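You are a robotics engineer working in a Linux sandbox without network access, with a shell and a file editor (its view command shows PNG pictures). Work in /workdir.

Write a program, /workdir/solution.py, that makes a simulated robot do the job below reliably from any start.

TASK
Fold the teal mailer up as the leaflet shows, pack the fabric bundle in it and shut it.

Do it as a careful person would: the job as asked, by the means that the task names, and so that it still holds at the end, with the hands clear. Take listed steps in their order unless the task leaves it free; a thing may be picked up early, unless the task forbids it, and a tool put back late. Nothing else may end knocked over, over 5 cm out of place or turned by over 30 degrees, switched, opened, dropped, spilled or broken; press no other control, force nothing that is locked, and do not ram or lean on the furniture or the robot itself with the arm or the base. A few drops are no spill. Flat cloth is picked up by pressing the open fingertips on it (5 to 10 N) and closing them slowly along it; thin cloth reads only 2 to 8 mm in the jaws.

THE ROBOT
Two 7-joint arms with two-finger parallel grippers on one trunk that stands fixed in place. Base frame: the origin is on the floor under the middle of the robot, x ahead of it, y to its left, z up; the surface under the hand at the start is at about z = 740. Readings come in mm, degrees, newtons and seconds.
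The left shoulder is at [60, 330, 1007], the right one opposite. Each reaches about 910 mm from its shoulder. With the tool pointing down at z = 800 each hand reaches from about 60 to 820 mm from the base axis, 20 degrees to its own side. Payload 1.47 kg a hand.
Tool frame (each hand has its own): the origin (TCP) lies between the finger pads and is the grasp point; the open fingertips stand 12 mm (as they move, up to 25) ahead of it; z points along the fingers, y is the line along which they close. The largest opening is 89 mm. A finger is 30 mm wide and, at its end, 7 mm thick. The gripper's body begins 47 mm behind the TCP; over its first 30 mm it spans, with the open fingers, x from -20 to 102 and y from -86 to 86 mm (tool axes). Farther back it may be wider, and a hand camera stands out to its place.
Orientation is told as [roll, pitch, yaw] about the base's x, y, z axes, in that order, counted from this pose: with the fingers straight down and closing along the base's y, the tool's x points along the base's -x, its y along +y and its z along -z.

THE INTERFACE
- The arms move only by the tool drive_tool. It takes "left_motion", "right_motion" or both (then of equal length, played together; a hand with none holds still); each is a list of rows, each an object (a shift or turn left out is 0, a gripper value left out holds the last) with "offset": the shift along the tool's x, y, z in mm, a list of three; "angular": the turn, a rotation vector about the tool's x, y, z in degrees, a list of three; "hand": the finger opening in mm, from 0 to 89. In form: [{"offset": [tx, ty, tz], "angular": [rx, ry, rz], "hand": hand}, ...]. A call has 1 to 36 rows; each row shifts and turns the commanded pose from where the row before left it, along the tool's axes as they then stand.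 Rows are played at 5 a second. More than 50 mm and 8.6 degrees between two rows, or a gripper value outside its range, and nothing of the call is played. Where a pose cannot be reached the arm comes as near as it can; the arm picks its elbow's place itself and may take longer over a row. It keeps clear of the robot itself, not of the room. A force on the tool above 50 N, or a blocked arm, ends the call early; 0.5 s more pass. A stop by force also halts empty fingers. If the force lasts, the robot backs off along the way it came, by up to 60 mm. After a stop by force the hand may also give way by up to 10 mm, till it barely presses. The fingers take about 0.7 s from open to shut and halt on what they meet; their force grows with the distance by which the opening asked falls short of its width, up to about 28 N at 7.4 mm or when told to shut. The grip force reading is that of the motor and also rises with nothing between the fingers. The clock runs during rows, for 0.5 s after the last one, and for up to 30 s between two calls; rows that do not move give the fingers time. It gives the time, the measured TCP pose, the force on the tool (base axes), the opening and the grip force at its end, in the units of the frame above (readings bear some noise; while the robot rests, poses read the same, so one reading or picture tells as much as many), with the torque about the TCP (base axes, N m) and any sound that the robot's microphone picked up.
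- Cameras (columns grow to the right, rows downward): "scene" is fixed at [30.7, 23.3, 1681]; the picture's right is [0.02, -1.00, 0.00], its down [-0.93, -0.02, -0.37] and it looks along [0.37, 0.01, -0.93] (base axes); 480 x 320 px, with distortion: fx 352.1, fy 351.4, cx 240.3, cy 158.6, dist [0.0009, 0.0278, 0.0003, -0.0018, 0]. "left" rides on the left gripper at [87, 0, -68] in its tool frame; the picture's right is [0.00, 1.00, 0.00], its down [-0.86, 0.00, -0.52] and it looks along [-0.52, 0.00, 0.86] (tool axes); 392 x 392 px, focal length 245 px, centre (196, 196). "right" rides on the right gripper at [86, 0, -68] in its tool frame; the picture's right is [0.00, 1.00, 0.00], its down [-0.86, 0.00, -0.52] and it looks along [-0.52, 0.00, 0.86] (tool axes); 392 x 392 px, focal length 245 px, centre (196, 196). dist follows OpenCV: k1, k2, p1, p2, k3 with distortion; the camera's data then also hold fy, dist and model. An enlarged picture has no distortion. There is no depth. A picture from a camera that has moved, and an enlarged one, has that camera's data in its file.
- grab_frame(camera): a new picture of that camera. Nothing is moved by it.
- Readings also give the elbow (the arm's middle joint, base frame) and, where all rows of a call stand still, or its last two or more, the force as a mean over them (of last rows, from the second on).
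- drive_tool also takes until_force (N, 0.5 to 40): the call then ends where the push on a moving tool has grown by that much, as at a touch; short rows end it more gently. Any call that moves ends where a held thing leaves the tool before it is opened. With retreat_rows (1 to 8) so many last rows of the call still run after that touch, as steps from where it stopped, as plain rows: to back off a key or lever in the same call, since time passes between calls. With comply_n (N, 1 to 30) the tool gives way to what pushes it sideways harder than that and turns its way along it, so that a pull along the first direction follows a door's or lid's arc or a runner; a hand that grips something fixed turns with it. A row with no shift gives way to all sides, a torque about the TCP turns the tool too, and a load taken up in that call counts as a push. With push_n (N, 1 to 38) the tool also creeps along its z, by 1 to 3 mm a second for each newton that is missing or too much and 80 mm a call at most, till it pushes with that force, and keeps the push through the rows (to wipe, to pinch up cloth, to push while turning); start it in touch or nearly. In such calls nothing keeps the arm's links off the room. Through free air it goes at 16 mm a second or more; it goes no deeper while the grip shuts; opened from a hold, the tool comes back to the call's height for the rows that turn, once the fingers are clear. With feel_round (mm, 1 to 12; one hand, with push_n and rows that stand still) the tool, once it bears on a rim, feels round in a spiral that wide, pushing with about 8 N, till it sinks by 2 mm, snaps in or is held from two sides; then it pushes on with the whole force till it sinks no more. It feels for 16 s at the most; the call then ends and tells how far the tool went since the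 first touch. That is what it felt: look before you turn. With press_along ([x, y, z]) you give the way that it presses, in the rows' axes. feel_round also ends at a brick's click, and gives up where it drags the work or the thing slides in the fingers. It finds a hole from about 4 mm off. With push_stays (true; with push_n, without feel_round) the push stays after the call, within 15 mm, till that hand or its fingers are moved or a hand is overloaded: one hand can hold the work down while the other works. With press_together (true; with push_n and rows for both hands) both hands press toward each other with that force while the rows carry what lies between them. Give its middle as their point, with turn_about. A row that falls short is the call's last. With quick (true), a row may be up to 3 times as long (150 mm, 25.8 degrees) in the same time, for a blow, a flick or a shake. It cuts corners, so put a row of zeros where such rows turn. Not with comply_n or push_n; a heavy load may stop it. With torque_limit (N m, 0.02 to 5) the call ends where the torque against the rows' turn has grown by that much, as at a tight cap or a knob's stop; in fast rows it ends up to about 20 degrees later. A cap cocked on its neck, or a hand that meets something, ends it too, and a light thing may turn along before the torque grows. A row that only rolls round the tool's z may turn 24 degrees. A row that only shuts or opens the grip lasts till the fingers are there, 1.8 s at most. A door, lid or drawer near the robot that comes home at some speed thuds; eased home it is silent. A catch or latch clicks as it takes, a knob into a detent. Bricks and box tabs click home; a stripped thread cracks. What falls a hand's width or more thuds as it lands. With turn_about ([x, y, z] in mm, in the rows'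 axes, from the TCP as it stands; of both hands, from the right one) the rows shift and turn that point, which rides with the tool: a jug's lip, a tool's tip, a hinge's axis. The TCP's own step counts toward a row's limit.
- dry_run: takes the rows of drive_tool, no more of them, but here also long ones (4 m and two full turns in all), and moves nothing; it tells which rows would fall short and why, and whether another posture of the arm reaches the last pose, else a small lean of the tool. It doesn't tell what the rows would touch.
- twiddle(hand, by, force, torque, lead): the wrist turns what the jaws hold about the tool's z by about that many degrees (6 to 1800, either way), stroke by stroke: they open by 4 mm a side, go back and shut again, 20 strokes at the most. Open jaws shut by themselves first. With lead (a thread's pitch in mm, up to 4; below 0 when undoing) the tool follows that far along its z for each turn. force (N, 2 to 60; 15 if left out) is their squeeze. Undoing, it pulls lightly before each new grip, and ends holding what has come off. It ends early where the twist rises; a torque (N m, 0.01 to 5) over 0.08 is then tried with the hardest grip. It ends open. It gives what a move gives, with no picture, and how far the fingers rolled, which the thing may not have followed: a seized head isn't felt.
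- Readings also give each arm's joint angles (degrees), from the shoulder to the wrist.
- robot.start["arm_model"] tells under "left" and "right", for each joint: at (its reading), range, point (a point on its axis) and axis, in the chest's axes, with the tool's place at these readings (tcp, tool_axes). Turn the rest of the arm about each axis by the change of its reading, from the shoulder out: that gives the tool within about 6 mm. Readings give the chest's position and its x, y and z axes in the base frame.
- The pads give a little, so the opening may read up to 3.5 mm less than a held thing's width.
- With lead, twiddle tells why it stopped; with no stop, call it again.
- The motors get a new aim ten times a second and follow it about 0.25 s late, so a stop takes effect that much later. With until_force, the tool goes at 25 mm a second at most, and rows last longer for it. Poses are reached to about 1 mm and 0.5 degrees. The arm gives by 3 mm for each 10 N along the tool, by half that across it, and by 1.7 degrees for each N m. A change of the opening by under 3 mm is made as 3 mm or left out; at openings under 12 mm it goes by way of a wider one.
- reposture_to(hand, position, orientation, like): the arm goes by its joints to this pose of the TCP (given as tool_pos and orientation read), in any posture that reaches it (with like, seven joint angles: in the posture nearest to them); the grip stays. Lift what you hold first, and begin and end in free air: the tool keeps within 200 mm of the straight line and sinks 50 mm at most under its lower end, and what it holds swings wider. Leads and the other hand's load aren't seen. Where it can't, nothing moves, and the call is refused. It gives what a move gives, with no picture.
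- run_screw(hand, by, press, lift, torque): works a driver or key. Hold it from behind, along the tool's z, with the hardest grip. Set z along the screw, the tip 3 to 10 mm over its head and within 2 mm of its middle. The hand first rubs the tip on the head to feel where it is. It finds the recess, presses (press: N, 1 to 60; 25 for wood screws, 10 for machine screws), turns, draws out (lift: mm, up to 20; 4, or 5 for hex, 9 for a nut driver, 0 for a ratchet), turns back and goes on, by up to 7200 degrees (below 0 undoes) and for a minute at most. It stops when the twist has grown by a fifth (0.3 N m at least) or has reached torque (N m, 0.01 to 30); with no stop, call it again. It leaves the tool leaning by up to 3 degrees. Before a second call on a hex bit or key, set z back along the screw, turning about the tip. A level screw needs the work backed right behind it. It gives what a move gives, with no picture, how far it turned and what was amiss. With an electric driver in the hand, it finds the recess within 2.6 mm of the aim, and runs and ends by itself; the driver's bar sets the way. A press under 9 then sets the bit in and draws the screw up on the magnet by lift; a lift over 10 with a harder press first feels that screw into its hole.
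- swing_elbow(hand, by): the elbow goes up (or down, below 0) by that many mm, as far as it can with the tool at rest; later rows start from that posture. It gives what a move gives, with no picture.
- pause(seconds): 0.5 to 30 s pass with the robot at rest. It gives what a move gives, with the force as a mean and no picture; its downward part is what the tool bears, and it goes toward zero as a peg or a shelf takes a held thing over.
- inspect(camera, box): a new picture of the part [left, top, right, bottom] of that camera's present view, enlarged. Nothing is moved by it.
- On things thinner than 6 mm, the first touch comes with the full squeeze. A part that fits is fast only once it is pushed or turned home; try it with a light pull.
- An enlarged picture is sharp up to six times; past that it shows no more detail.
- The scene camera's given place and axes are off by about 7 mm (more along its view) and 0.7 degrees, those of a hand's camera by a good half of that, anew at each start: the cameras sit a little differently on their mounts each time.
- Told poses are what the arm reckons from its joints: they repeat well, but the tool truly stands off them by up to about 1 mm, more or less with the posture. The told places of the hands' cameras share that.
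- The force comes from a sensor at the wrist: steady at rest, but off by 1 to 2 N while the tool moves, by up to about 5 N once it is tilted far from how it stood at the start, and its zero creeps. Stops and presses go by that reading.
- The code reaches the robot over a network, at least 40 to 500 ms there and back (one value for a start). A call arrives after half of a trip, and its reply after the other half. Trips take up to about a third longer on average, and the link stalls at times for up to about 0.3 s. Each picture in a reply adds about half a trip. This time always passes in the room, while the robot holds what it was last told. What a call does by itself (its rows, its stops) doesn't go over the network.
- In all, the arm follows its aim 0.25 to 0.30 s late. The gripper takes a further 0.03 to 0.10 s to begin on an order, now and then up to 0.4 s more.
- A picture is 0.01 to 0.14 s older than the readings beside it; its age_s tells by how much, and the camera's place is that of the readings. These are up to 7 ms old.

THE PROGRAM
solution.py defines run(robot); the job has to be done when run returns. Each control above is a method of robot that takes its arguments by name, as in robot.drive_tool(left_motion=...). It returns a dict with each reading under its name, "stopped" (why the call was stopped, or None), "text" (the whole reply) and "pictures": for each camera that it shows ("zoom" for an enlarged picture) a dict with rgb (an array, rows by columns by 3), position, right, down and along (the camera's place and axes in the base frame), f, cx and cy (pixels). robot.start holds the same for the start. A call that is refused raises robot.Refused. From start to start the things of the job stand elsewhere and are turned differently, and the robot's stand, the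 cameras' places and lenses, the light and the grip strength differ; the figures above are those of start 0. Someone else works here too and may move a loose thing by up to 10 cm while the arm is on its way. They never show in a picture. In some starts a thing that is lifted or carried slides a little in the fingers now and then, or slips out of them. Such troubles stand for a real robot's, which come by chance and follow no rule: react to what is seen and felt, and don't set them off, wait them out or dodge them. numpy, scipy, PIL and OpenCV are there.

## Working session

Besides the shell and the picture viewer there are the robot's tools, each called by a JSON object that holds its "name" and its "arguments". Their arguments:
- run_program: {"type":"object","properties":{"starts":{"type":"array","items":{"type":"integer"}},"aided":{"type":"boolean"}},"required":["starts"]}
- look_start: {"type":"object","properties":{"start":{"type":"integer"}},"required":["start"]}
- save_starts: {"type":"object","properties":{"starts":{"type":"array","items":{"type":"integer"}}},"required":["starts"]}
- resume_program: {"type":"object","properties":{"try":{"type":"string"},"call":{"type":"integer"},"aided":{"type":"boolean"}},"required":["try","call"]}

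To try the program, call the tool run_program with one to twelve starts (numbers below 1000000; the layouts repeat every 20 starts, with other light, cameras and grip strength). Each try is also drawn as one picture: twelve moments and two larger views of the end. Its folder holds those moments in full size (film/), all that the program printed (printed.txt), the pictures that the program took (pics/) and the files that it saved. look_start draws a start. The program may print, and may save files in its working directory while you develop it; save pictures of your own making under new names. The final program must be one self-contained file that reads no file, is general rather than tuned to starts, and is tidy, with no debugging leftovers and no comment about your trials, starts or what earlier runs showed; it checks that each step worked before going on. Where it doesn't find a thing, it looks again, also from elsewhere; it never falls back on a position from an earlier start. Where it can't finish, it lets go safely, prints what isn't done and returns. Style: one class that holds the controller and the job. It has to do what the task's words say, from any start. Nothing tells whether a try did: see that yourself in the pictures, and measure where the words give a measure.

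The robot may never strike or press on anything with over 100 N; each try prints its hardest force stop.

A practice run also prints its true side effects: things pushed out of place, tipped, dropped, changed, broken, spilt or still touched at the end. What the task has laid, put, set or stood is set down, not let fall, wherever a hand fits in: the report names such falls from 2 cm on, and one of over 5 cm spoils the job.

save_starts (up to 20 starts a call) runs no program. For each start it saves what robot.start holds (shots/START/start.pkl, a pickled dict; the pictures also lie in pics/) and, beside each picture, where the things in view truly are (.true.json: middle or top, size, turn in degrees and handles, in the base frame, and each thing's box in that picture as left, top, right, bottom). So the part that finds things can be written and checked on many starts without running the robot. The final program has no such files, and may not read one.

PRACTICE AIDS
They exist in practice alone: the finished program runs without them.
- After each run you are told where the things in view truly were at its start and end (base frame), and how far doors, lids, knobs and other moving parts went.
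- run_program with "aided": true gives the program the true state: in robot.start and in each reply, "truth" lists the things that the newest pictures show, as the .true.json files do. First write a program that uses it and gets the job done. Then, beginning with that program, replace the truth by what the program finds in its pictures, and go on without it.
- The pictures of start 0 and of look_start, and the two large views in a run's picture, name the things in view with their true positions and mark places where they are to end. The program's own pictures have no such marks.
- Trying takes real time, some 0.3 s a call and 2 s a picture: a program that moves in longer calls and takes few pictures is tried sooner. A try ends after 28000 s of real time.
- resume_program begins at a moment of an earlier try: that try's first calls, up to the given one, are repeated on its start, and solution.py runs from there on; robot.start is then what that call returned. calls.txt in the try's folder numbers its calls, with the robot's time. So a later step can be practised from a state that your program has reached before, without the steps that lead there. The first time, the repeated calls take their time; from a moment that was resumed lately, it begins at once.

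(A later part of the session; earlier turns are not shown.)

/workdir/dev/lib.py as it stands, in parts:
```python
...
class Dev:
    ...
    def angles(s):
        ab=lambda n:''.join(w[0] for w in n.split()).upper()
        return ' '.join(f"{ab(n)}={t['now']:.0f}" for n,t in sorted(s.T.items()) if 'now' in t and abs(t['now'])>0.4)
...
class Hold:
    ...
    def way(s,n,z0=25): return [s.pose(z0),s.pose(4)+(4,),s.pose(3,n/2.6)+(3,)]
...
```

View /workdir/runs/053_start15/film.png

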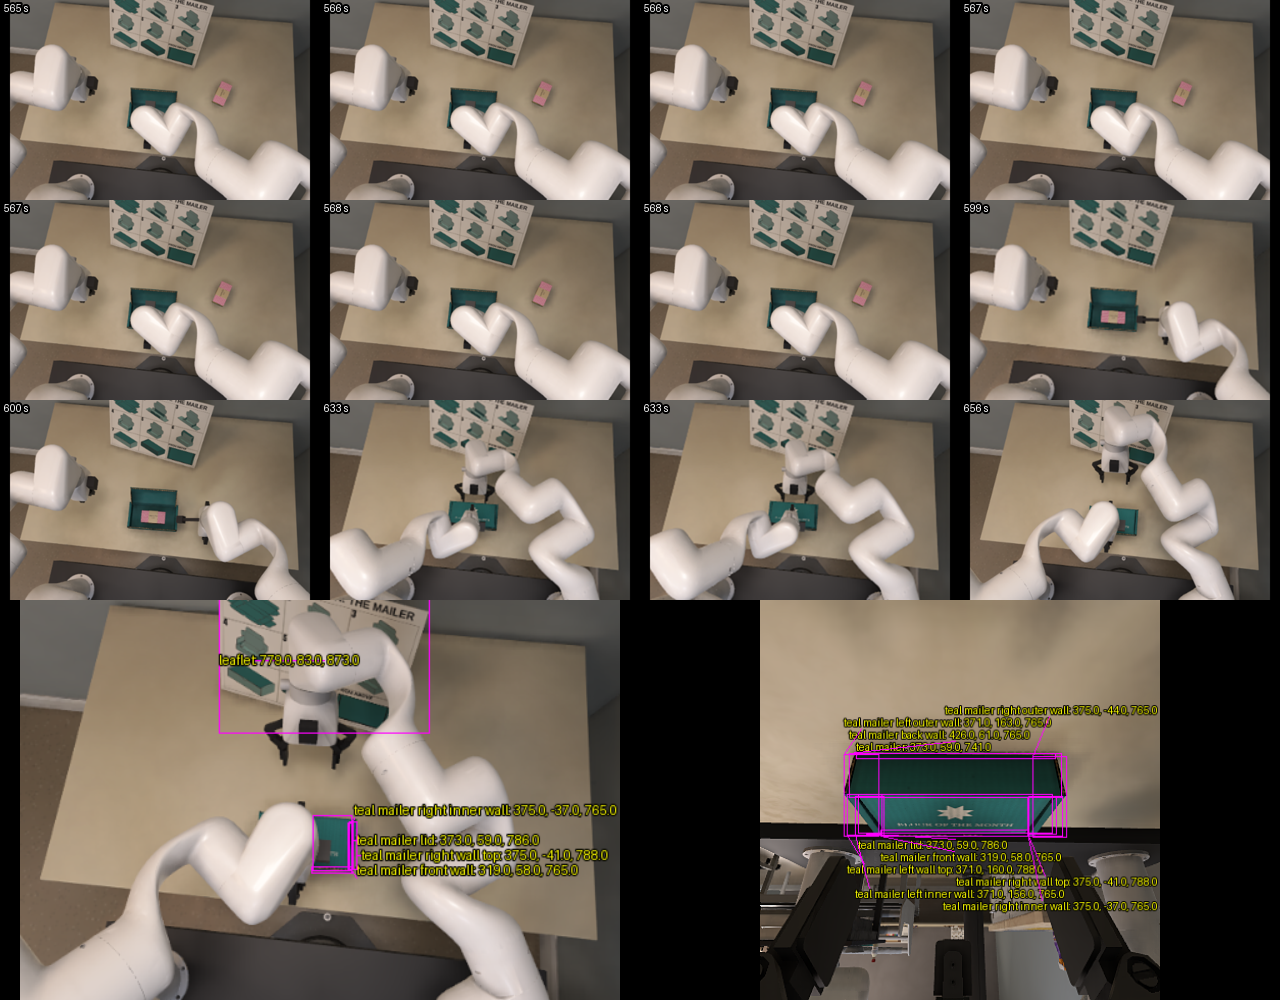

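```bash
cd /workdir
python3 - <<'E'
import cv2,numpy as np,json
ims=[]
for k in range(20):
    im=cv2.imread(f'shots/{k}/pics/000_scene.png'); cv2.putText(im,str(k),(4,20),0,.7,(0,255,255),2); ims.append(im)
    T=json.load(open(f'shots/{k}/pics/000_scene.true.json'))
    if k==0: print(T.keys() if isinstance(T,dict) else '')
    T=T['things'] if 'things' in T else T
    D={t['name']:t for t in T}
    print(k,*[(n[:6],D[n]['centre'],D[n]['yaw']) for n in ('teal mailer','fabric bundle','leaflet') if n in D],[n for n in D if 'mailer' not in n and n not in('fabric bundle','leaflet')])
print(D.get('leaflet'))
cv2.imwrite('a.png',np.vstack([np.hstack(ims[i:i+4]) for i in range(0,20,4)]))
E
nproc
```

```text
dict_keys(['time_s', 'things'])
0 ('teal m', [299.0, 100.0, 741.0], -92.0) ('fabric', [391.0, -175.0, 755.0], -163.0) ('leafle', [744.0, 90.0, 873.0], -95.0) []
1 ('teal m', [352.0, 102.0, 741.0], -91.0) ('fabric', [412.0, -163.0, 755.0], 81.0) []
2 ('teal m', [419.0, 33.0, 741.0], 11.0) ('fabric', [565.0, -135.0, 755.0], -44.0) []
3 ('teal m', [351.0, 117.0, 741.0], -124.0) ('fabric', [409.0, -164.0, 755.0], 4.0) ('leafle', [714.0, 35.0, 873.0], -104.0) []
4 ('teal m', [326.0, 35.0, 741.0], -91.0) ('fabric', [427.0, -255.0, 755.0], -76.0) []
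5 ('teal m', [333.0, 139.0, 741.0], -100.0) ('fabric', [367.0, -167.0, 755.0], 56.0) ('leafle', [738.0, 133.0, 873.0], -82.0) []
6 ('teal m', [442.0, 117.0, 741.0], -90.0) ('fabric', [401.0, -162.0, 755.0], 103.0) []
7 ('teal m', [320.0, 79.0, 741.0], -83.0) ('fabric', [471.0, -246.0, 755.0], -4.0) ('leafle', [734.0, 186.0, 873.0], -72.0) []
8 ('teal m', [331.0, 24.0, 741.0], -66.0) ('fabric', [541.0, -98.0, 755.0], 131.0) []
9 ('teal m', [334.0, 140.0, 741.0], -72.0) ('fabric', [457.0, -162.0, 755.0], -6.0) []
10 ('teal m', [294.0, 185.0, 741.0], -101.0) ('fabric', [368.0, -117.0, 755.0], 174.0) []
11 ('teal m', [336.0, 136.0, 741.0], -104.0) ('fabric', [509.0, -288.0, 755.0], -32.0) ('leafle', [713.0, 170.0, 873.0], -81.0) []
12 ('teal m', [353.0, 68.0, 741.0], -62.0) ('fabric', [438.0, -305.0, 755.0], -49.0) []
13 ('teal m', [366.0, 114.0, 741.0], -62.0) ('fabric', [477.0, -174.0, 755.0], -153.0) []
14 ('teal m', [391.0, 93.0, 741.0], -93.0) ('fabric', [498.0, -133.0, 755.0], 166.0) []
15 ('teal m', [398.0, 80.0, 741.0], -92.0) ('fabric', [529.0, -235.0, 755.0], 160.0) []
16 ('teal m', [328.0, 89.0, 741.0], -101.0) ('fabric', [381.0, -181.0, 755.0], 26.0) []
17 ('teal m', [344.0, 84.0, 741.0], -103.0) ('fabric', [563.0, -152.0, 755.0], -169.0) []
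18 ('teal m', [338.0, -8.0, 741.0], -107.0) ('fabric', [490.0, -317.0, 755.0], 32.0) []
19 ('teal m', [361.0, 239.0, 741.0], -126.0) ('fabric', [351.0, -84.0, 755.0], -120.0) []
None
2
```

View /workdir/a.png

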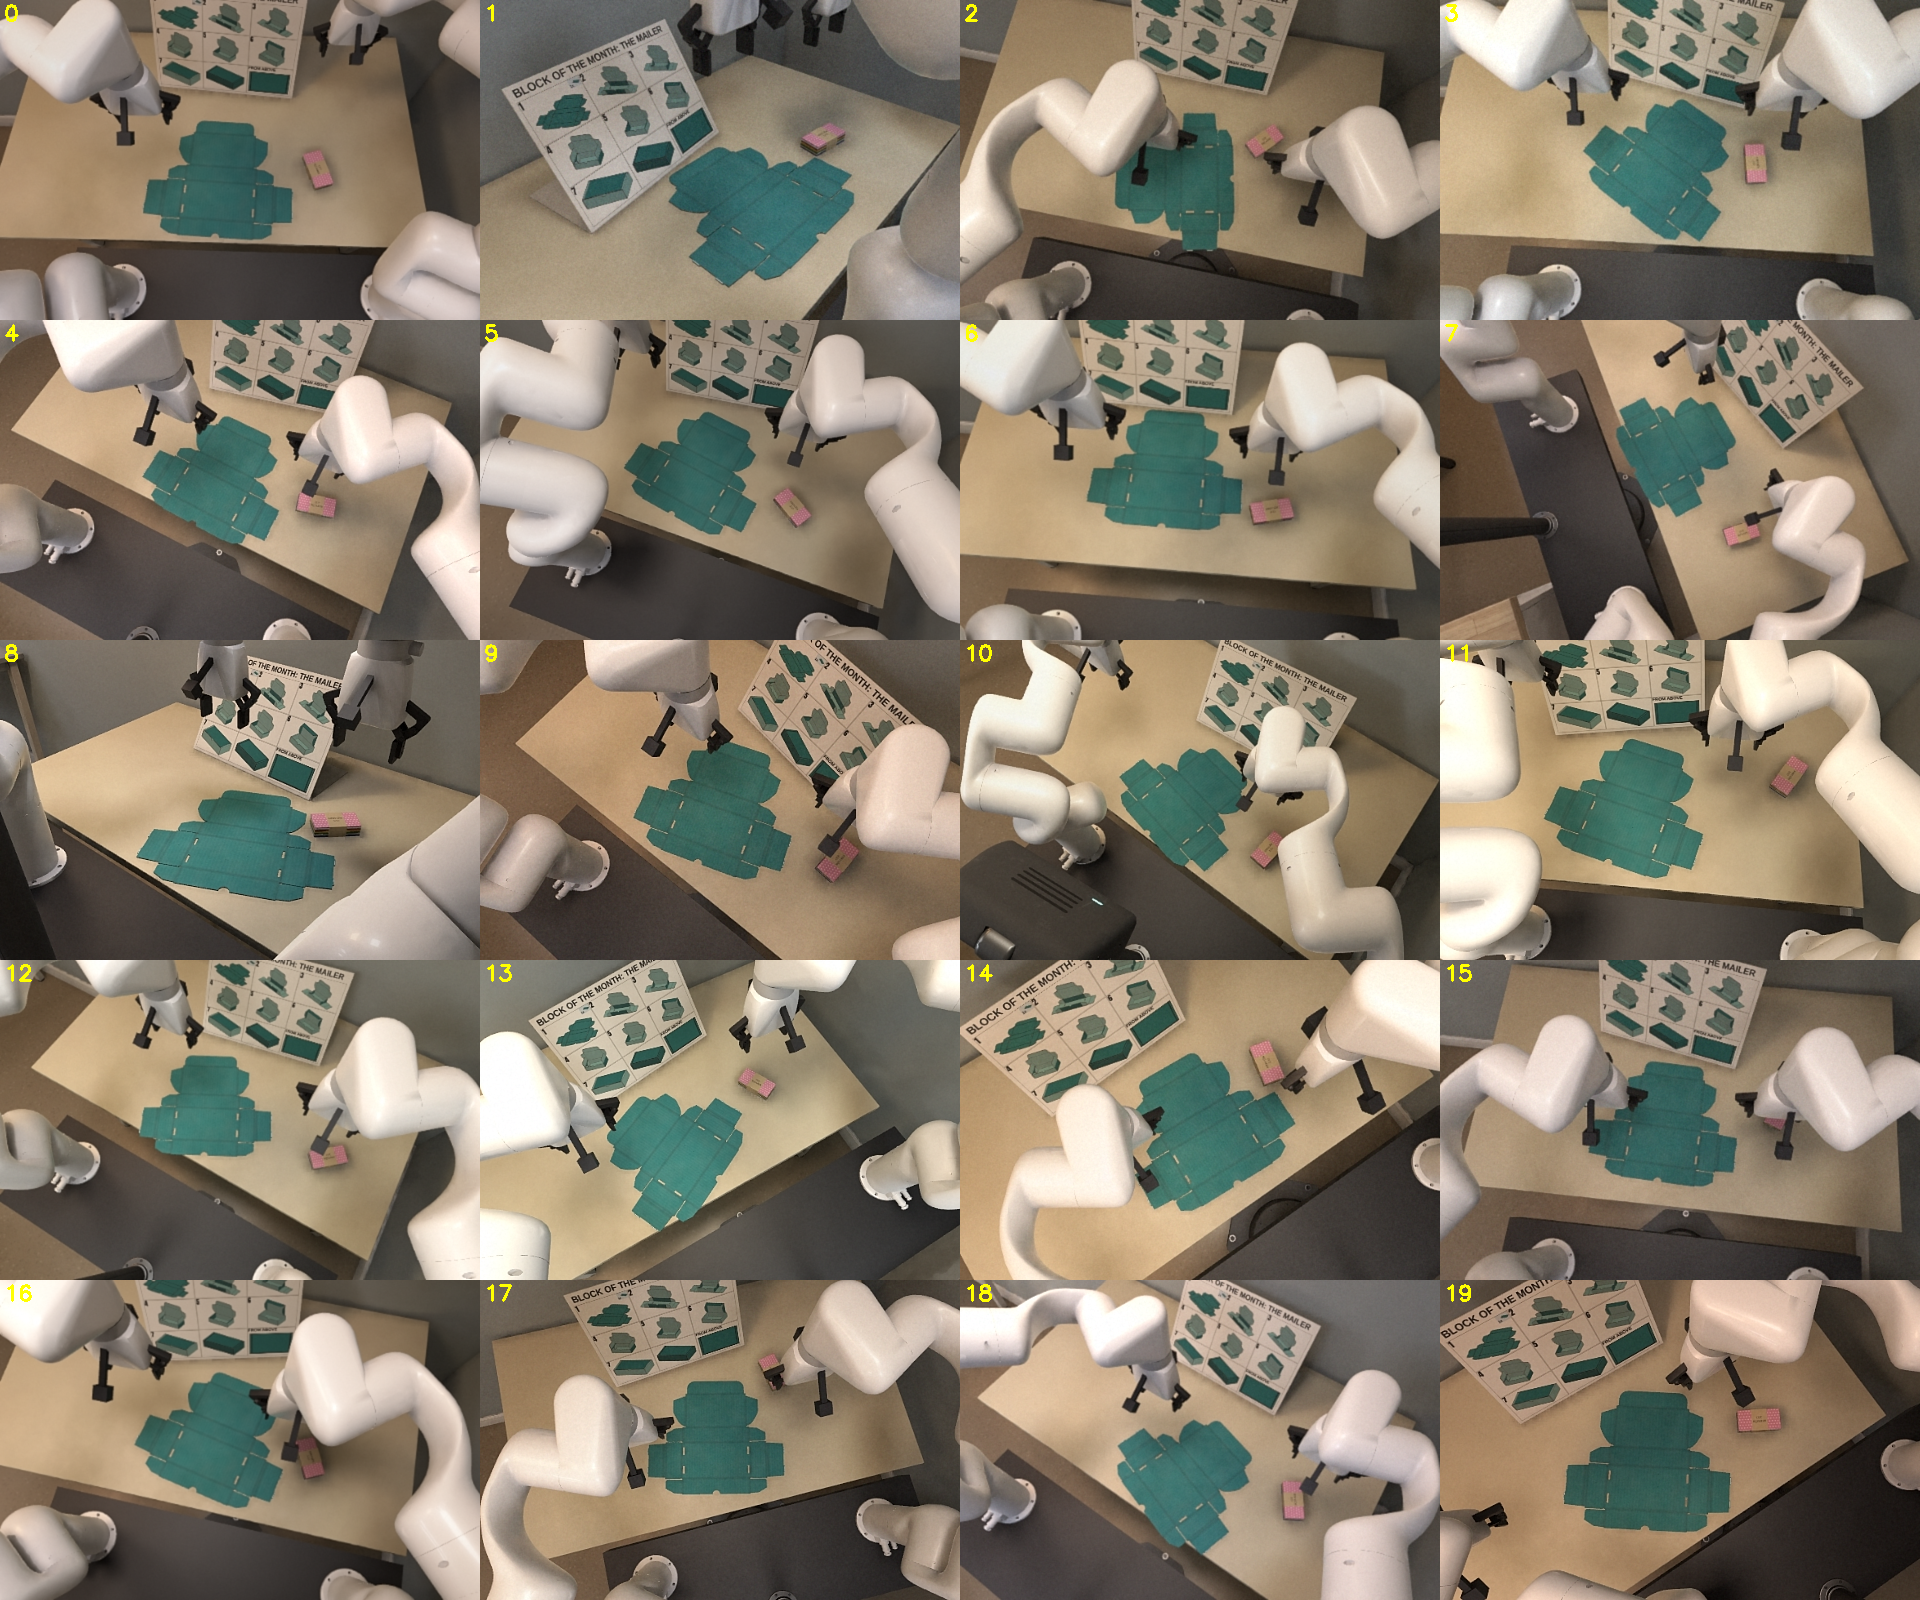

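```bash
cd /workdir && python3 - <<'E'
import cv2,numpy as np,json,pickle
np.set_printoptions(precision=2,suppress=True,linewidth=200)
ims=[]
xs=np.arange(900,50,-2.5); ys=np.arange(650,-650,-2.7)
X,Y=np.meshgrid(xs,ys,indexing='ij')
for k in range(20):
    s=pickle.load(open(f'shots/{k}/start.pkl','rb')); c=s['pictures']['scene']
    if k==0: print(c.keys(), s.keys())
    print(k,np.round(c['position']),np.array(c['along']),round(c['f']),c.get('dist'),np.round(s['left_tool_pos']),np.round(s['right_tool_pos']))
    D=np.stack([X,Y,X*0+740],-1)-c['position']; z=D@c['along']
    u=c['cx']+c['f']*(D@c['right'])/z; v=c['cy']+c['f']*(D@c['down'])/z
    im=cv2.remap(c['rgb'][...,::-1].copy(),u.astype('f4'),v.astype('f4'),cv2.INTER_LINEAR)
    for x in range(100,900,100): cv2.line(im,(0,int((900-x)/2.5)),(8,int((900-x)/2.5)),(0,255,255),1)
    for x in (200,600): im[int((900-x)/2.5),::4]=(0,0,255)
    for y in (-400,0,400): im[::4,int((650-y)/2.7)]=(0,0,255)
    cv2.putText(im,str(k),(14,20),0,.7,(0,255,255),2); ims.append(im)
cv2.imwrite('a.png',np.vstack([np.hstack(ims[i:i+4]) for i in range(0,20,4)]))
E
```

```text
dict_keys(['position', 'right', 'down', 'along', 'f', 'cx', 'cy', 'fy', 'dist', 'model', 'age_s', 'rgb']) dict_keys(['stopped', 'text', 't', 'left_tool_pos', 'left_orientation', 'left_force', 'left_torque', 'left_opening', 'left_finger_force', 'left_joint angles', 'left_elbow', 'right_tool_pos', 'right_orientation', 'right_force', 'right_torque', 'right_opening', 'right_finger_force', 'right_joint angles', 'right_elbow', 'chest position', 'chest axes', 'pictures', 'arm_model'])
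0 [  31.   23. 1681.] [ 0.37  0.01 -0.93] 352 [ 0.    0.03  0.   -0.    0.  ] [ 395.  242. 1040.] [ 630. -208.  976.]
1 [  16.  655. 1348.] [ 0.53 -0.6  -0.6 ] 432 [ 0.    0.03  0.   -0.    0.  ] [ 425.  183. 1080.] [ 440. -144. 1019.]
2 [ 292.    9. 1702.] [ 0.19  0.04 -0.98] 327 [ 0.    0.03  0.   -0.    0.  ] [ 444.  129. 1039.] [ 432. -167. 1062.]
3 [ 173.   15. 1664.] [ 0.26  0.02 -0.97] 343 [ 0.    0.03  0.   -0.    0.  ] [ 486.  223. 1000.] [ 440. -143. 1060.]
4 [ 154. -147. 1674.] [ 0.27  0.13 -0.95] 324 [ 0.    0.03  0.   -0.    0.  ] [ 380.   96. 1077.] [ 452. -197.  982.]
5 [  84.  -53. 1675.] [ 0.32  0.11 -0.94] 327 [ 0.    0.03  0.   -0.    0.  ] [546. 334. 993.] [ 450. -104. 1006.]
6 [  96.   13. 1690.] [ 0.37  0.03 -0.93] 379 [ 0.    0.03  0.   -0.    0.  ] [ 445.  248. 1045.] [ 449. -111.  997.]
7 [ 298. -135. 1743.] [ 0.04  0.11 -0.99] 310 [ 0.    0.03  0.   -0.    0.  ] [489. 216. 997.] [ 546. -191.  976.]
8 [-200. -388. 1341.] [ 0.66  0.5  -0.56] 432 [ 0.    0.03  0.   -0.    0.  ] [442. 138. 992.] [ 429. -175. 1024.]
9 [ 176.  -33. 1680.] [ 0.24  0.19 -0.95] 366 [ 0.    0.03  0.   -0.    0.  ] [ 404.  225. 1060.] [ 454.  -88. 1015.]
10 [  -7. -166. 1986.] [ 0.29  0.22 -0.93] 432 [ 0.    0.03  0.   -0.    0.  ] [ 411.  452. 1077.] [ 390.  -37. 1070.]
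11 [  65.  -53. 1728.] [ 0.35  0.03 -0.94] 398 [ 0.    0.03  0.   -0.    0.  ] [ 542.  320. 1034.] [ 450. -105. 1035.]
12 [ 104. -197. 1697.] [ 0.31  0.18 -0.93] 325 [ 0.    0.03  0.   -0.    0.  ] [ 431.  169. 1051.] [ 398. -237. 1082.]
13 [ 103.  161. 1659.] [ 0.34 -0.19 -0.92] 332 [ 0.    0.03  0.   -0.    0.  ] [ 423.  283. 1044.] [ 442. -136. 1063.]
14 [ 314.  180. 1731.] [ 0.15 -0.11 -0.98] 400 [ 0.    0.03  0.   -0.    0.  ] [476. 242. 978.] [ 381.  -93. 1081.]
15 [ 230.   -0. 1728.] [ 0.24  0.03 -0.97] 360 [ 0.    0.03  0.   -0.    0.  ] [ 428.  176. 1036.] [ 436. -155. 1049.]
16 [ 148.  -40. 1696.] [ 0.25  0.06 -0.97] 357 [ 0.    0.03  0.   -0.    0.  ] [ 406.  222. 1081.] [ 380.  -93. 1060.]
17 [ 251.   87. 1717.] [ 0.15 -0.04 -0.99] 328 [ 0.    0.03  0.   -0.    0.  ] [ 401.  231. 1054.] [ 445. -129. 1056.]
18 [ 114. -261. 1737.] [ 0.35  0.24 -0.9 ] 364 [ 0.    0.03  0.   -0.    0.  ] [455.  82. 992.] [ 484. -307. 1037.]
19 [ 275.  190. 1746.] [ 0.13 -0.09 -0.99] 403 [ 0.    0.03  0.   -0.    0.  ] [ 431.  507. 1052.] [ 462.   14. 1038.]
```

View /workdir/a.png

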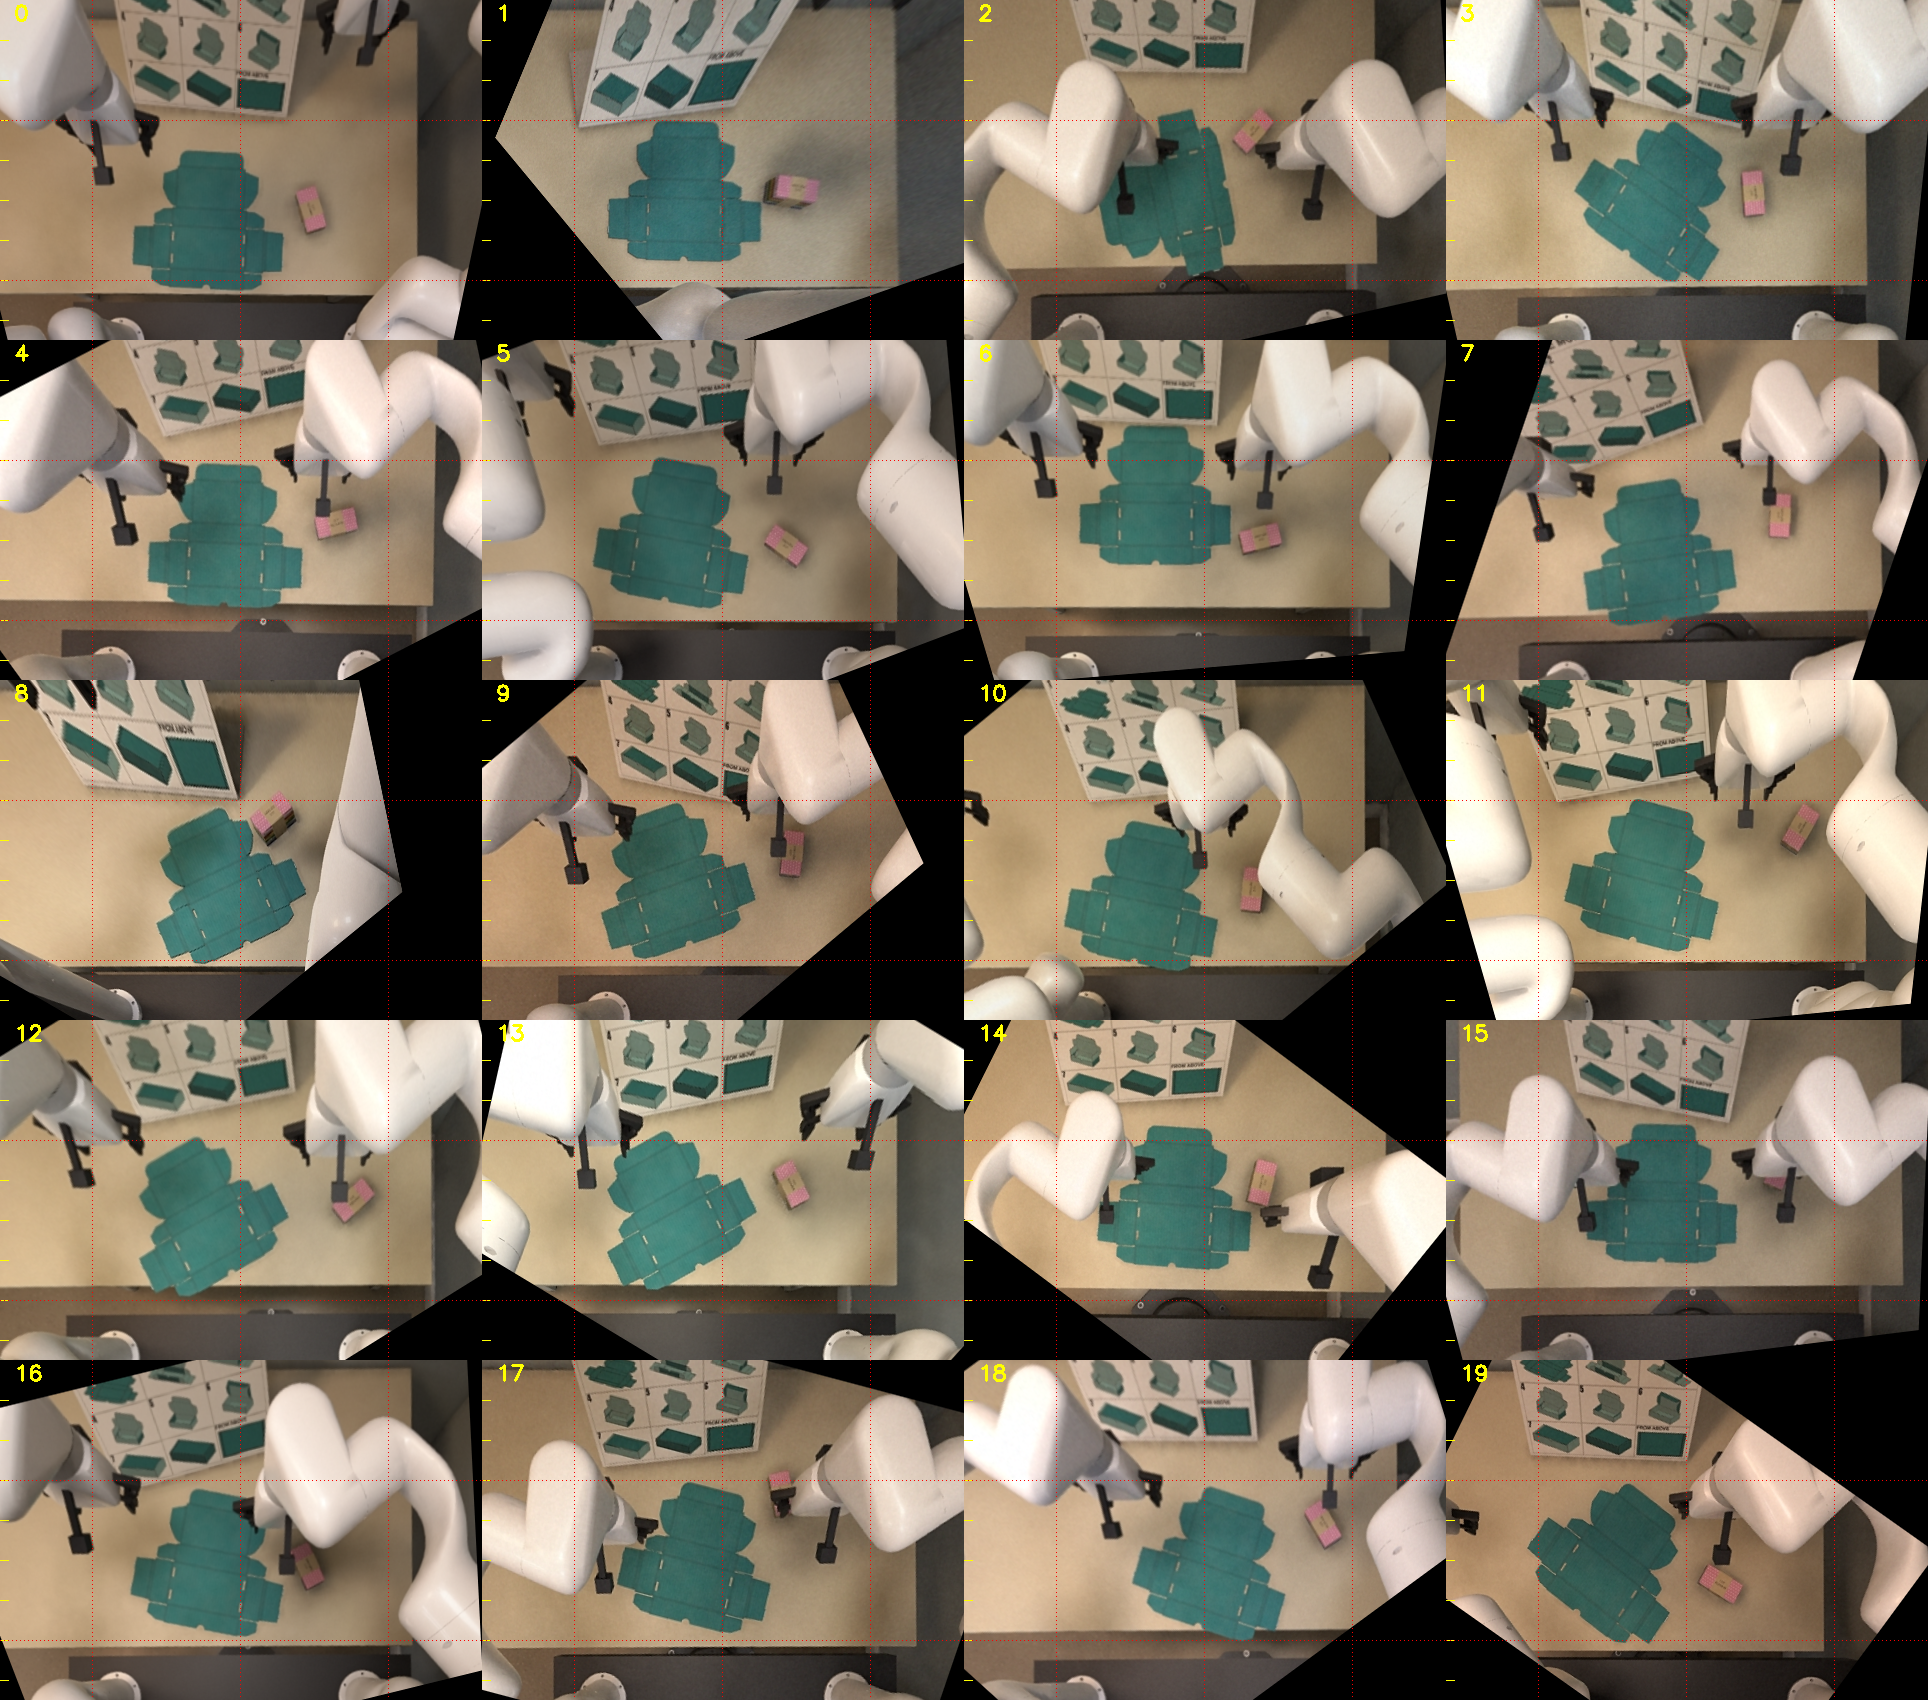

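```bash
cd /workdir
for r in 042 044 048 049 050; do echo "== $r"; cut -c1-190 runs/${r}_start15/printed.txt | sed -e 's/l\[[^]]*\]F/lF/; s/r\[[^]]*\]F/rF/' | grep -v '^reposture\|^  est' | head -34; done
```

```text
== 042
cage {'left': np.float64(-2.3999999999999773), 'right': np.float64(-3.0571428571428214)} (array([1.3, 0.7, 2.5]), array([3.5, 1.8, 6.4])) (array([ 1.8, -0.6,  2.1]), array([ 3. , -0.4,  4. ]
caged [11.7  1.7  0. ] -2.31
edge lF[-10.3  -0.6   5.9] rF[ 1.2 -1.4 18.5]
r 151.27900399639094 z -2.0
35 lF[-7.1  0.5  2.7] rF[ 1.8 -1.1 18.8]
over lF[-11.7   2.8  14.7] rF[ 3.6  0.  14.8] [ 3.2 -0.2] -90.0 BW=10 FW=159 LFE=-73 RFE=-73 ROW=1
over lF[ 9.2  5.5 34. ] rF[-0.7  0.3 15.3] [-1.8  1. ] -90.0 BW=31 FW=92 LLW=-10 L=142 RFE=-37 RLW=-10 TF=-1
BW=44 FW=80 LLW=-2 L=83 RFE=-37 RLW=-2 TF=-0
STOP stopped in row 10 (left hand): the force on the tool passed its limit at 50 N (the reading
STOP stopped in row 6 (left hand): the force on the tool passed its limit at 63 N (the readings
held lF[-4.7  5.  29.6] rF[-0.1  0.1  0.2]
STOP stopped in row 26 (left hand): the force on the tool passed its limit at 50 N (the reading
back ear lF[-5.3  3.1 15.2] rF[-0.5 -0.2 -0.7] [ 2. -2.] -98.0 BW=21 FW=160 LFE=-77 LLW=-2 LOW=1 L=80 RFE=-79 ROW=1
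front ear lF[ 0.  10.9 16.7] rF[ -2.8 -13.8   6.1] [ 1. 10.] -104.0 BW=21 FW=159 LBE=1 LFE=-75 LLW=-2 LOW=1 L=80 RFE=-105 ROW=1
done lF[ 0.5 -0.1  0.1] rF[0.  0.2 0.1] [-16.   7.] -107.0 BW=21 FW=98 LBE=1 LFE=-45 LLW=-2 LOW=1 L=80 ROW=1 TF=1
held lF[ 0.4 -0.3  0.2] rF[-1.1 -2.8 28.1]
back ear lF[0.3 0.  0.6] rF[-1.1 -2.4 27.8] [0.9 3.2] -107.0 BW=25 FW=106 LBE=-2 LFE=-45 LOW=1 L=81 RFE=-59 ROW=1
front ear lF[ 1.  -0.3 -0.1] rF[-0.9 -2.2 27.7] [0.9 3.2] -107.0 BW=25 FW=87 LBE=-2 LFE=160 LOW=1 L=81 RFE=-59 ROW=1
done lF[ 0.  -0.1 -0.2] rF[-0.3  0.1  0. ] [0.9 3.2] -107.0 BW=25 FW=87 LFE=86 LOW=1 L=81 RFE=-59 ROW=1 TF=1
edge lF[2.1 7.6 3.2] rF[-0.9 -0.8 25.1]
r 48.98849981305372 z -0.8799999999999955
15 49.0 [3.2 7.5 0.2] [3.2, 4.8, 4.3]
27 48.9 [2.8 7.5 1.1] [3.4, 11.0, 10.5]
36 48.7 [2.  7.9 2. ] [3.3, 15.7, 14.7]
54 48.8 [1.6 3.3 0.3] [9.6, 28.5, 13.5]
STOP stopped in row 9 (right hand): the force on the tool passed its limit at 50 N (the reading
root lF[ 0.3 -1.2 -1.1] rF[-0.9 -1.  -0.3] [  1.2 -23.7] -107.0 BW=25 FW=87 LBE=-1 LFE=86 LIW=2 LWT=12 L=80 RFE=-58 ROW=1
55 lF[ 0.4  0.  -0.2] rF[0.2 0.2 0.2] [  2.1 -37. ] -106.0 BW=25 FW=87 LBE=-1 LFE=86 LIW=1 LWT=10 L=79 RFE=-58 TF=1
90 lF[ 0.4 -0.1 -0.4] rF[-0.2 -0.2  0.6] [  2.1 -37. ] -106.0 BW=25 FW=87 LBE=-1 LFE=86 LIW=1 LWT=10 L=79 RFE=-58 TF=1
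free lF[ 0.5 -0.1 -0.3] rF[ 0.1 -0.4  0.5] [  2.1 -37. ] -106.0 BW=25 FW=87 LBE=-1 LFE=86 LIW=1 LWT=10 L=79 RFE=-58 TF=1
roll 6 g54.0 lF[ 0.  -0.2 -0.3] rF[ 0.1 -0.3  0.3] [  3.  -36.7] -106.0 BW=25 FW=87 LBE=-1 LFE=86 LIW=1 LWT=10 L=79 RFE=-58 TF=1
roll 10 g50.4 lF[ 0.2 -0.1 -0.2] rF[ 0.1 -0.4  0.4] [  3.  -36.7] -106.0 BW=25 FW=87 LBE=-1 LFE=86 LIW=1 LWT=10 L=79 RFE=-58 TF=1
roll 13 g53.6 lF[ 0.2 -0.2 -0.3] rF[ 0.2 -0.5  0.4] [  3.  -36.7] -106.0 BW=25 FW=87 LBE=-1 LFE=86 LIW=1 LWT=10 L=79 RFE=-58 TF=1
roll 16 g42.4 lF[-0.1  0.3 -0.5] rF[ 0.3 -0.2  0.6] [  3.  -36.7] -106.0 BW=25 FW=87 LBE=-1 LFE=80 LIW=1 LWT=10 L=79 RFE=-58 TF=1
== 044
over lF[ 6.5  3.  25. ] rF[ 0.   0.5 16. ] [-1.8  0. ] -90.0 BW=161 FW=91 LBE=-72 L=-10 RBE=-72 RFE=-37 TF=1
BW=94 FW=91 LBE=-36 L=2 RBE=-36 RFE=-37 TF=1
STOP stopped in row 10 (left hand): the force on the tool passed its limit at 60 N (the reading
held lF[-2.4  2.  30.3] rF[-0.1  0.2  0.3]
back ear lF[-2.4  1.9 30.5] rF[-0.8  0.   0.3] [ 8.  -3.6] -89.0 BW=88 FW=89 LBE=-28 LFE=-37 L=1 RBE=156 RFE=-37
front ear lF[-1.8  1.7 29.7] rF[ 0.4 -0.1 -0.1] [ 9.  -3.6] -89.0 BW=87 FW=82 LBE=-28 LFE=-37 L=1 RBE=85 RFE=161
done lF[0.4 0.2 0.6] rF[0.  0.3 0. ] [ 8.  -3.6] -89.0 BW=87 FW=81 LFE=-37 L=1 RBE=85 RFE=87 TF=22
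held lF[ 0.4 -0.4 -0.3] rF[-1.8 -0.9 25.4]
back ear lF[-0.1  0.2 -0.3] rF[-1.3 -0.8 25.1] [1.2 1.6] -89.0 BW=85 FW=81 LBE=159 LFE=-37 L=1 RBE=85 RFE=87
front ear lF[0.8 0.5 0.1] rF[-1.2 -0.9 25.2] [1.2 1.6] -89.0 BW=85 FW=83 LBE=86 LFE=156 L=1 RBE=85 RFE=87
done lF[ 0.1 -0.1 -0.3] rF[0.1 0.3 0.1] [1.2 1.6] -89.0 BW=85 FW=83 LBE=86 LFE=84 L=1 RBE=85 RFE=87 TF=22
edge lF[1.2 7.2 3.2] rF[ 0.  -1.  24.7]
r 48.66178868600349 z -1.3600000000000136
15 48.7 [2.2 6.7 0.3] [3.8, 3.5, 3.0]
27 47.8 [0.8 7.6 0.9] [2.0, 10.9, 10.7]
36 47.4 [-0.1  7.3  1.8] [0.3, 18.8, 16.0]
54 46.9 [-0.2  5.   2.5] [-0.0, 29.8, 24.7]
root lF[-0.4  4.   3. ] rF[-0.2 -1.6 24.8] [1.  0.9] -89.0 BW=85 FW=83 LBE=86 LFE=84 LIW=20 LOW=7 LWT=25 L=1 RBE=85 RFE=87
55 lF[0.2 1.7 0. ] rF[-0.3 -1.7 25.1] [1.  0.9] -89.0 BW=85 FW=83 LBE=86 LFE=84 LIW=10 LOW=57 LWT=13 L=1 RBE=85 RFE=87
90 lF[-0.1  4.5  0.6] rF[-0.3 -1.9 25.5] [1.  0.9] -89.0 BW=85 FW=83 LBE=90 LFE=90 LIW=10 LOW=90 LWT=13 L=1 RBE=85 RFE=87
free lF[ 0.3 -0.2 -0.3] rF[-0.1 -1.4 24.2] [1.  0.9] -89.0 BW=85 FW=83 LBE=86 LFE=84 LIW=10 LOW=46 LWT=13 L=1 RBE=85 RFE=87
roll 6 g54.0 lF[ 0.6  0.8 -0.1] rF[-1.5 -2.8 26.1] [1.  0.9] -89.0 BW=85 FW=83 LBE=88 LFE=88 LIW=12 LOW=84 LWT=16 L=1 RBE=85 RFE=87
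roll 10 g50.8 lF[0.9 1.1 1.4] rF[-1.3 -2.7 26. ] [1.  0.9] -89.0 BW=85 FW=83 LBE=91 LFE=90 LIW=23 LOW=91 LWT=48 L=1 RBE=85 RFE=87
roll 13 g54.8 lF[0.6 2.5 0.7] rF[-1.3 -2.6 25.7] [1.  0.9] -89.0 BW=84 FW=82 LBE=100 LFE=97 LIW=22 LOW=91 LWT=77 L=1 RBE=85 RFE=87
roll 16 g42.4 lF[-1.   1.9  3.5] rF[-1.3 -2.6 25.7] [1.  0.9] -89.0 BW=84 FW=83 LBE=97 LFE=96 LIW=42 LOW=91 LWT=85 L=1 RBE=85 RFE=87
STOP stopped in row 4 (left hand): the held thing left the tool; the commanded pose is now the 
roll 19 g24.4 lF[-2.2  2.9  2.5] rF[-1.9 -3.5 28.4] [2.  1.9] -89.0 BW=84 FW=84 LBE=89 LFE=90 LIW=66 LOW=89 LWT=92 L=1 RBE=85 RFE=87
roll 21 g9.6 lF[-2.4  6.3  6.6] rF[-1.4 -2.9 27.9] [2.  1.9] -89.0 BW=84 FW=84 LBE=90 LFE=90 LIW=101 LOW=90 LWT=79 L=1 RBE=85 RFE=87
shut g9.2 lF[-2.2  5.   5.3] rF[-1.5 -3.3 28.2] [2.  1.9] -89.0 BW=84 FW=84 LBE=90 LFE=90 LIW=101 LOW=90 LWT=80 L=1 RBE=85 RFE=87
done lF[-0.1  0.5 -0.5] rF[-0.1 -2.8 27.3] [2.  1.9] -89.0 BW=84 FW=84 LBE=89 LFE=89 LIW=99 LOW=89 LWT=80 L=1 RBE=85 RFE=87
== 048
[(array([-11.2, -84.9,  21.1]), 43), (array([-10. , -86.5,  16.6]), 36), (array([-10. , -89.7,  11.9]), 31), (array([-10., -93.,  11.]), 26)]
roll 16 g43.6/43 lF[-0.4  1.7 23.9] rF[-0.8 -1.   4. ] [ 0.2 -0. ] -89.0 RIW=26 ROW=90 RWT=99
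roll 18 g30.0/31 lF[-0.6  1.5 23.7] rF[-0.4 -0.2  3.4] [ 0.2 -0. ] -89.0 RIW=50 ROW=90 RWT=99
roll 19 g25.6/26 lF[-0.5  1.8 24. ] rF[2.5 0.4 1.6] [ 0.2 -0. ] -89.0 RIW=57 ROW=90 RWT=99
roll 20 g23.6/22 lF[-0.5  1.8 24. ] rF[ 2.4  3.  -2.6] [ 0.2 -0. ] -89.0 RIW=60 ROW=89 RWT=98
roll 21 g14.4/18 lF[-0.9  2.  24.4] rF[-0.7 -2.   0. ] [-0.8  0. ] -89.0 RIW=85 ROW=89 RWT=81
roll 22 g9.2/14 lF[-0.2  1.2 23.3] rF[-0.4 -4.   1.8] [-0.8 -1. ] -89.0 RIW=109 ROW=90 RWT=70
roll 23 g10.4/10 lF[-0.7  1.2 24.1] rF[ 0.6 -0.3 -2.4] [-0.8 -1. ] -89.0 RIW=109 ROW=90 RWT=70
roll 24 g9.2/6 lF[-0.5  1.3 23.9] rF[-2.3 -1.5  0.6] [-0.8 -1. ] -89.0 RIW=108 ROW=90 RWT=72
free lF[-0.3  1.2 23.7] rF[-0.2 -0.7  0.4] [ 0.2 -1. ] -89.0 RIW=102 ROW=90 RWT=76
!! heard: click, click
seat lF[ 0.6  1.  23.3] rF[-7.5 -4.4 21.5] [ 0.2 -1. ] -89.0 RIW=88 ROW=91 RWT=93
done lF[ 0.   1.1 23. ] rF[-0.3 -0.3  0.2] [ 0.2 -1. ] -89.0 RIW=88 ROW=89 RWT=91
RIW=88 ROW=89 RWT=91
== 049
round lF[-2.1  1.4 24.1] rF[ 0.4 -0.1  0.7] [ 1.  -0.6] -89.0 BW=89 L=0 TF=21
[26.5, 20.4, -18.3, 135.9, 100.0, 92.2, 25.4]
pinch 3.2 lF[-1.9  1.5 24.1] rF[1.  0.4 3.3] [ 1.  -0.6] -89.0 BW=90 L=-1 TF=1
bent lF[-2.   1.3 24.1] rF[-1.  -0.4  0.6] [ 1.  -0.6] -89.0 BW=89 TF=100
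[28.8, 23.6, -20.0, 139.0, 101.2, 94.7, -80.0]
tuck lF[-1.7  1.5 24.5] rF[ 0.4 -0.5  0.7] [ 1.  -0.6] -89.0 BW=89 TF=53
[33.4, 23.0, -25.4, 128.1, 85.8, 68.7, 34.6]
wing 40 g33.2/32 lF[-1.5  1.2 23.9] rF[ 2.1 -2.3  0.2] [ 1.  -0.6] -89.0 BW=92 L=6 RLW=13 TF=53
wing 90 g33.2/31 lF[ 0.3  2.4 23.7] rF[-0.1 -6.2 -0.7] [2.  0.4] -88.0 BW=90 RLW=47 TF=53
wing 130 g24.4/25 lF[ 2.4  7.3 24.6] rF[  2.8 -11.3   0.5] [3.1 6.3] -84.0 BW=90 L=3 RLW=74 TF=53
wing 170 g8.8/9 lF[ 2.4 10.  26.1] rF[  2.6 -13.1  -1.2] [ 3.2 11.3] -81.0 BW=91 L=3 RLW=96 TF=53
wing lF[ 1.7  9.1 25.8] rF[ 0.3 -0.3  0.8] [ 3.2 10.3] -81.0 BW=90 L=2 RLW=52 TF=53
[14.6, 20.3, -23.7, 130.9, 73.4, 74.1, 30.5]
wing 40 g31.6/32 lF[ 3.   2.1 -0.5] rF[-1.3 -2.  23.5] [ 3.3 12.3] -81.0 BW=92 LLW=12 L=7 RLW=52 TF=53
wing 90 g32.0/31 lF[1.  8.4 0.9] rF[-1.2 -2.2 23.6] [ 3.3 12.3] -81.0 BW=92 LLW=35 L=10 RLW=52 TF=53
wing 130 g28.8/25 lF[ 2.9 11.5 -2.7] rF[ 1.7 -5.1 23.6] [7.1 6.3] -84.0 BW=92 LLW=60 L=8 RLW=52 TF=53
wing 170 g28.8/9 lF[ 2.6 13.2 -1.8] rF[ 3.2 -8.4 25. ] [10.   1.2] -88.0 BW=92 LLW=64 L=8 RLW=52 TF=53
back lF[0.1 1.5 0.3] rF[ 3.7 -8.  24.8] [10.   0.2] -89.0 BW=88 LLW=74 L=-4 RLW=52 TF=52
wing lF[ 0.5 -0.4  0.1] rF[ 2.9 -7.2 24.8] [9.  1.2] -88.0 BW=91 LLW=41 L=1 RLW=52 TF=52
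BW=91 LLW=41 L=1 RLW=52 TF=52
== 050
43 lF[-1.6  1.4 24.3] rF[ 2.8 -2.3 -0.4] [0.  0.4] -89.0 BW=92 L=8 RLW=21 TF=53
124 lF[-1.4  1.3 24. ] rF[ 0.4 -4.3  0.4] [0.  0.4] -89.0 BW=91 L=3 RLW=122 TF=53
free lF[-1.6  1.3 24.5] rF[ 0.4 -0.2  0.9] [0.  0.4] -89.0 BW=91 L=2 RLW=65 TF=53
wing 90 g36.9/36 lF[-1.4  1.3 24.2] rF[ 0.7 -1.1  0.3] [0.  0.4] -89.0 BW=91 L=2 RLW=88 TF=53
wing 130 g26.4/26 lF[-1.2  1.4 24.1] rF[ 0.4 -2.9  0.4] [0.  0.4] -89.0 BW=90 L=1 RLW=129 TF=53
wing 170 g7.6/9 lF[-0.9  1.4 24. ] rF[-0.3 -2.2  0.5] [0.  0.4] -89.0 BW=89 L=-0 RLW=169 TF=53
wing lF[-1.2  1.5 23.8] rF[ 0.3 -0.3  0.8] [0.  0.4] -89.0 BW=89 RLW=91 TF=53
43 lF[ 2.8  2.4 -1. ] rF[-1.5 -2.  22.8] [1.  1.4] -89.0 BW=92 LLW=25 L=7 RLW=91 TF=53
124 lF[0.3 2.9 0.5] rF[-1.5 -1.9 22.9] [1.  1.4] -89.0 BW=91 LLW=124 L=2 RLW=91 TF=53
free lF[ 0.4 -0.1  0.1] rF[-1.4 -1.8 23.1] [1.  1.4] -89.0 BW=90 LLW=65 L=2 RLW=91 TF=53
wing 90 g36.9/36 lF[ 1.   0.8 -0.2] rF[-1.1 -1.8 22.9] [1.  1.4] -89.0 BW=90 LLW=90 L=2 RLW=91 TF=53
wing 130 g26.0/26 lF[ 0.3  2.2 -0.5] rF[-1.3 -2.  22.8] [1.  1.4] -89.0 BW=90 LLW=128 L=1 RLW=91 TF=53
wing 170 g8.4/9 lF[ 1.   0.  -0.8] rF[-1.3 -1.9 23. ] [1.  1.4] -89.0 BW=90 LLW=169 RLW=91 TF=53
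back lF[-0.9 -0.4  5.4] rF[-1.  -1.5 22.6] [1.  1.4] -89.0 BW=86 LLW=172 L=-24 RLW=91 TF=53
wing lF[ 0.8 -0.4 -0.1] rF[-1.  -1.8 22.9] [1.  1.4] -89.0 BW=89 LLW=102 L=-9 RLW=91 TF=53
BW=89 LLW=102 L=-9 RLW=91 TF=53
```

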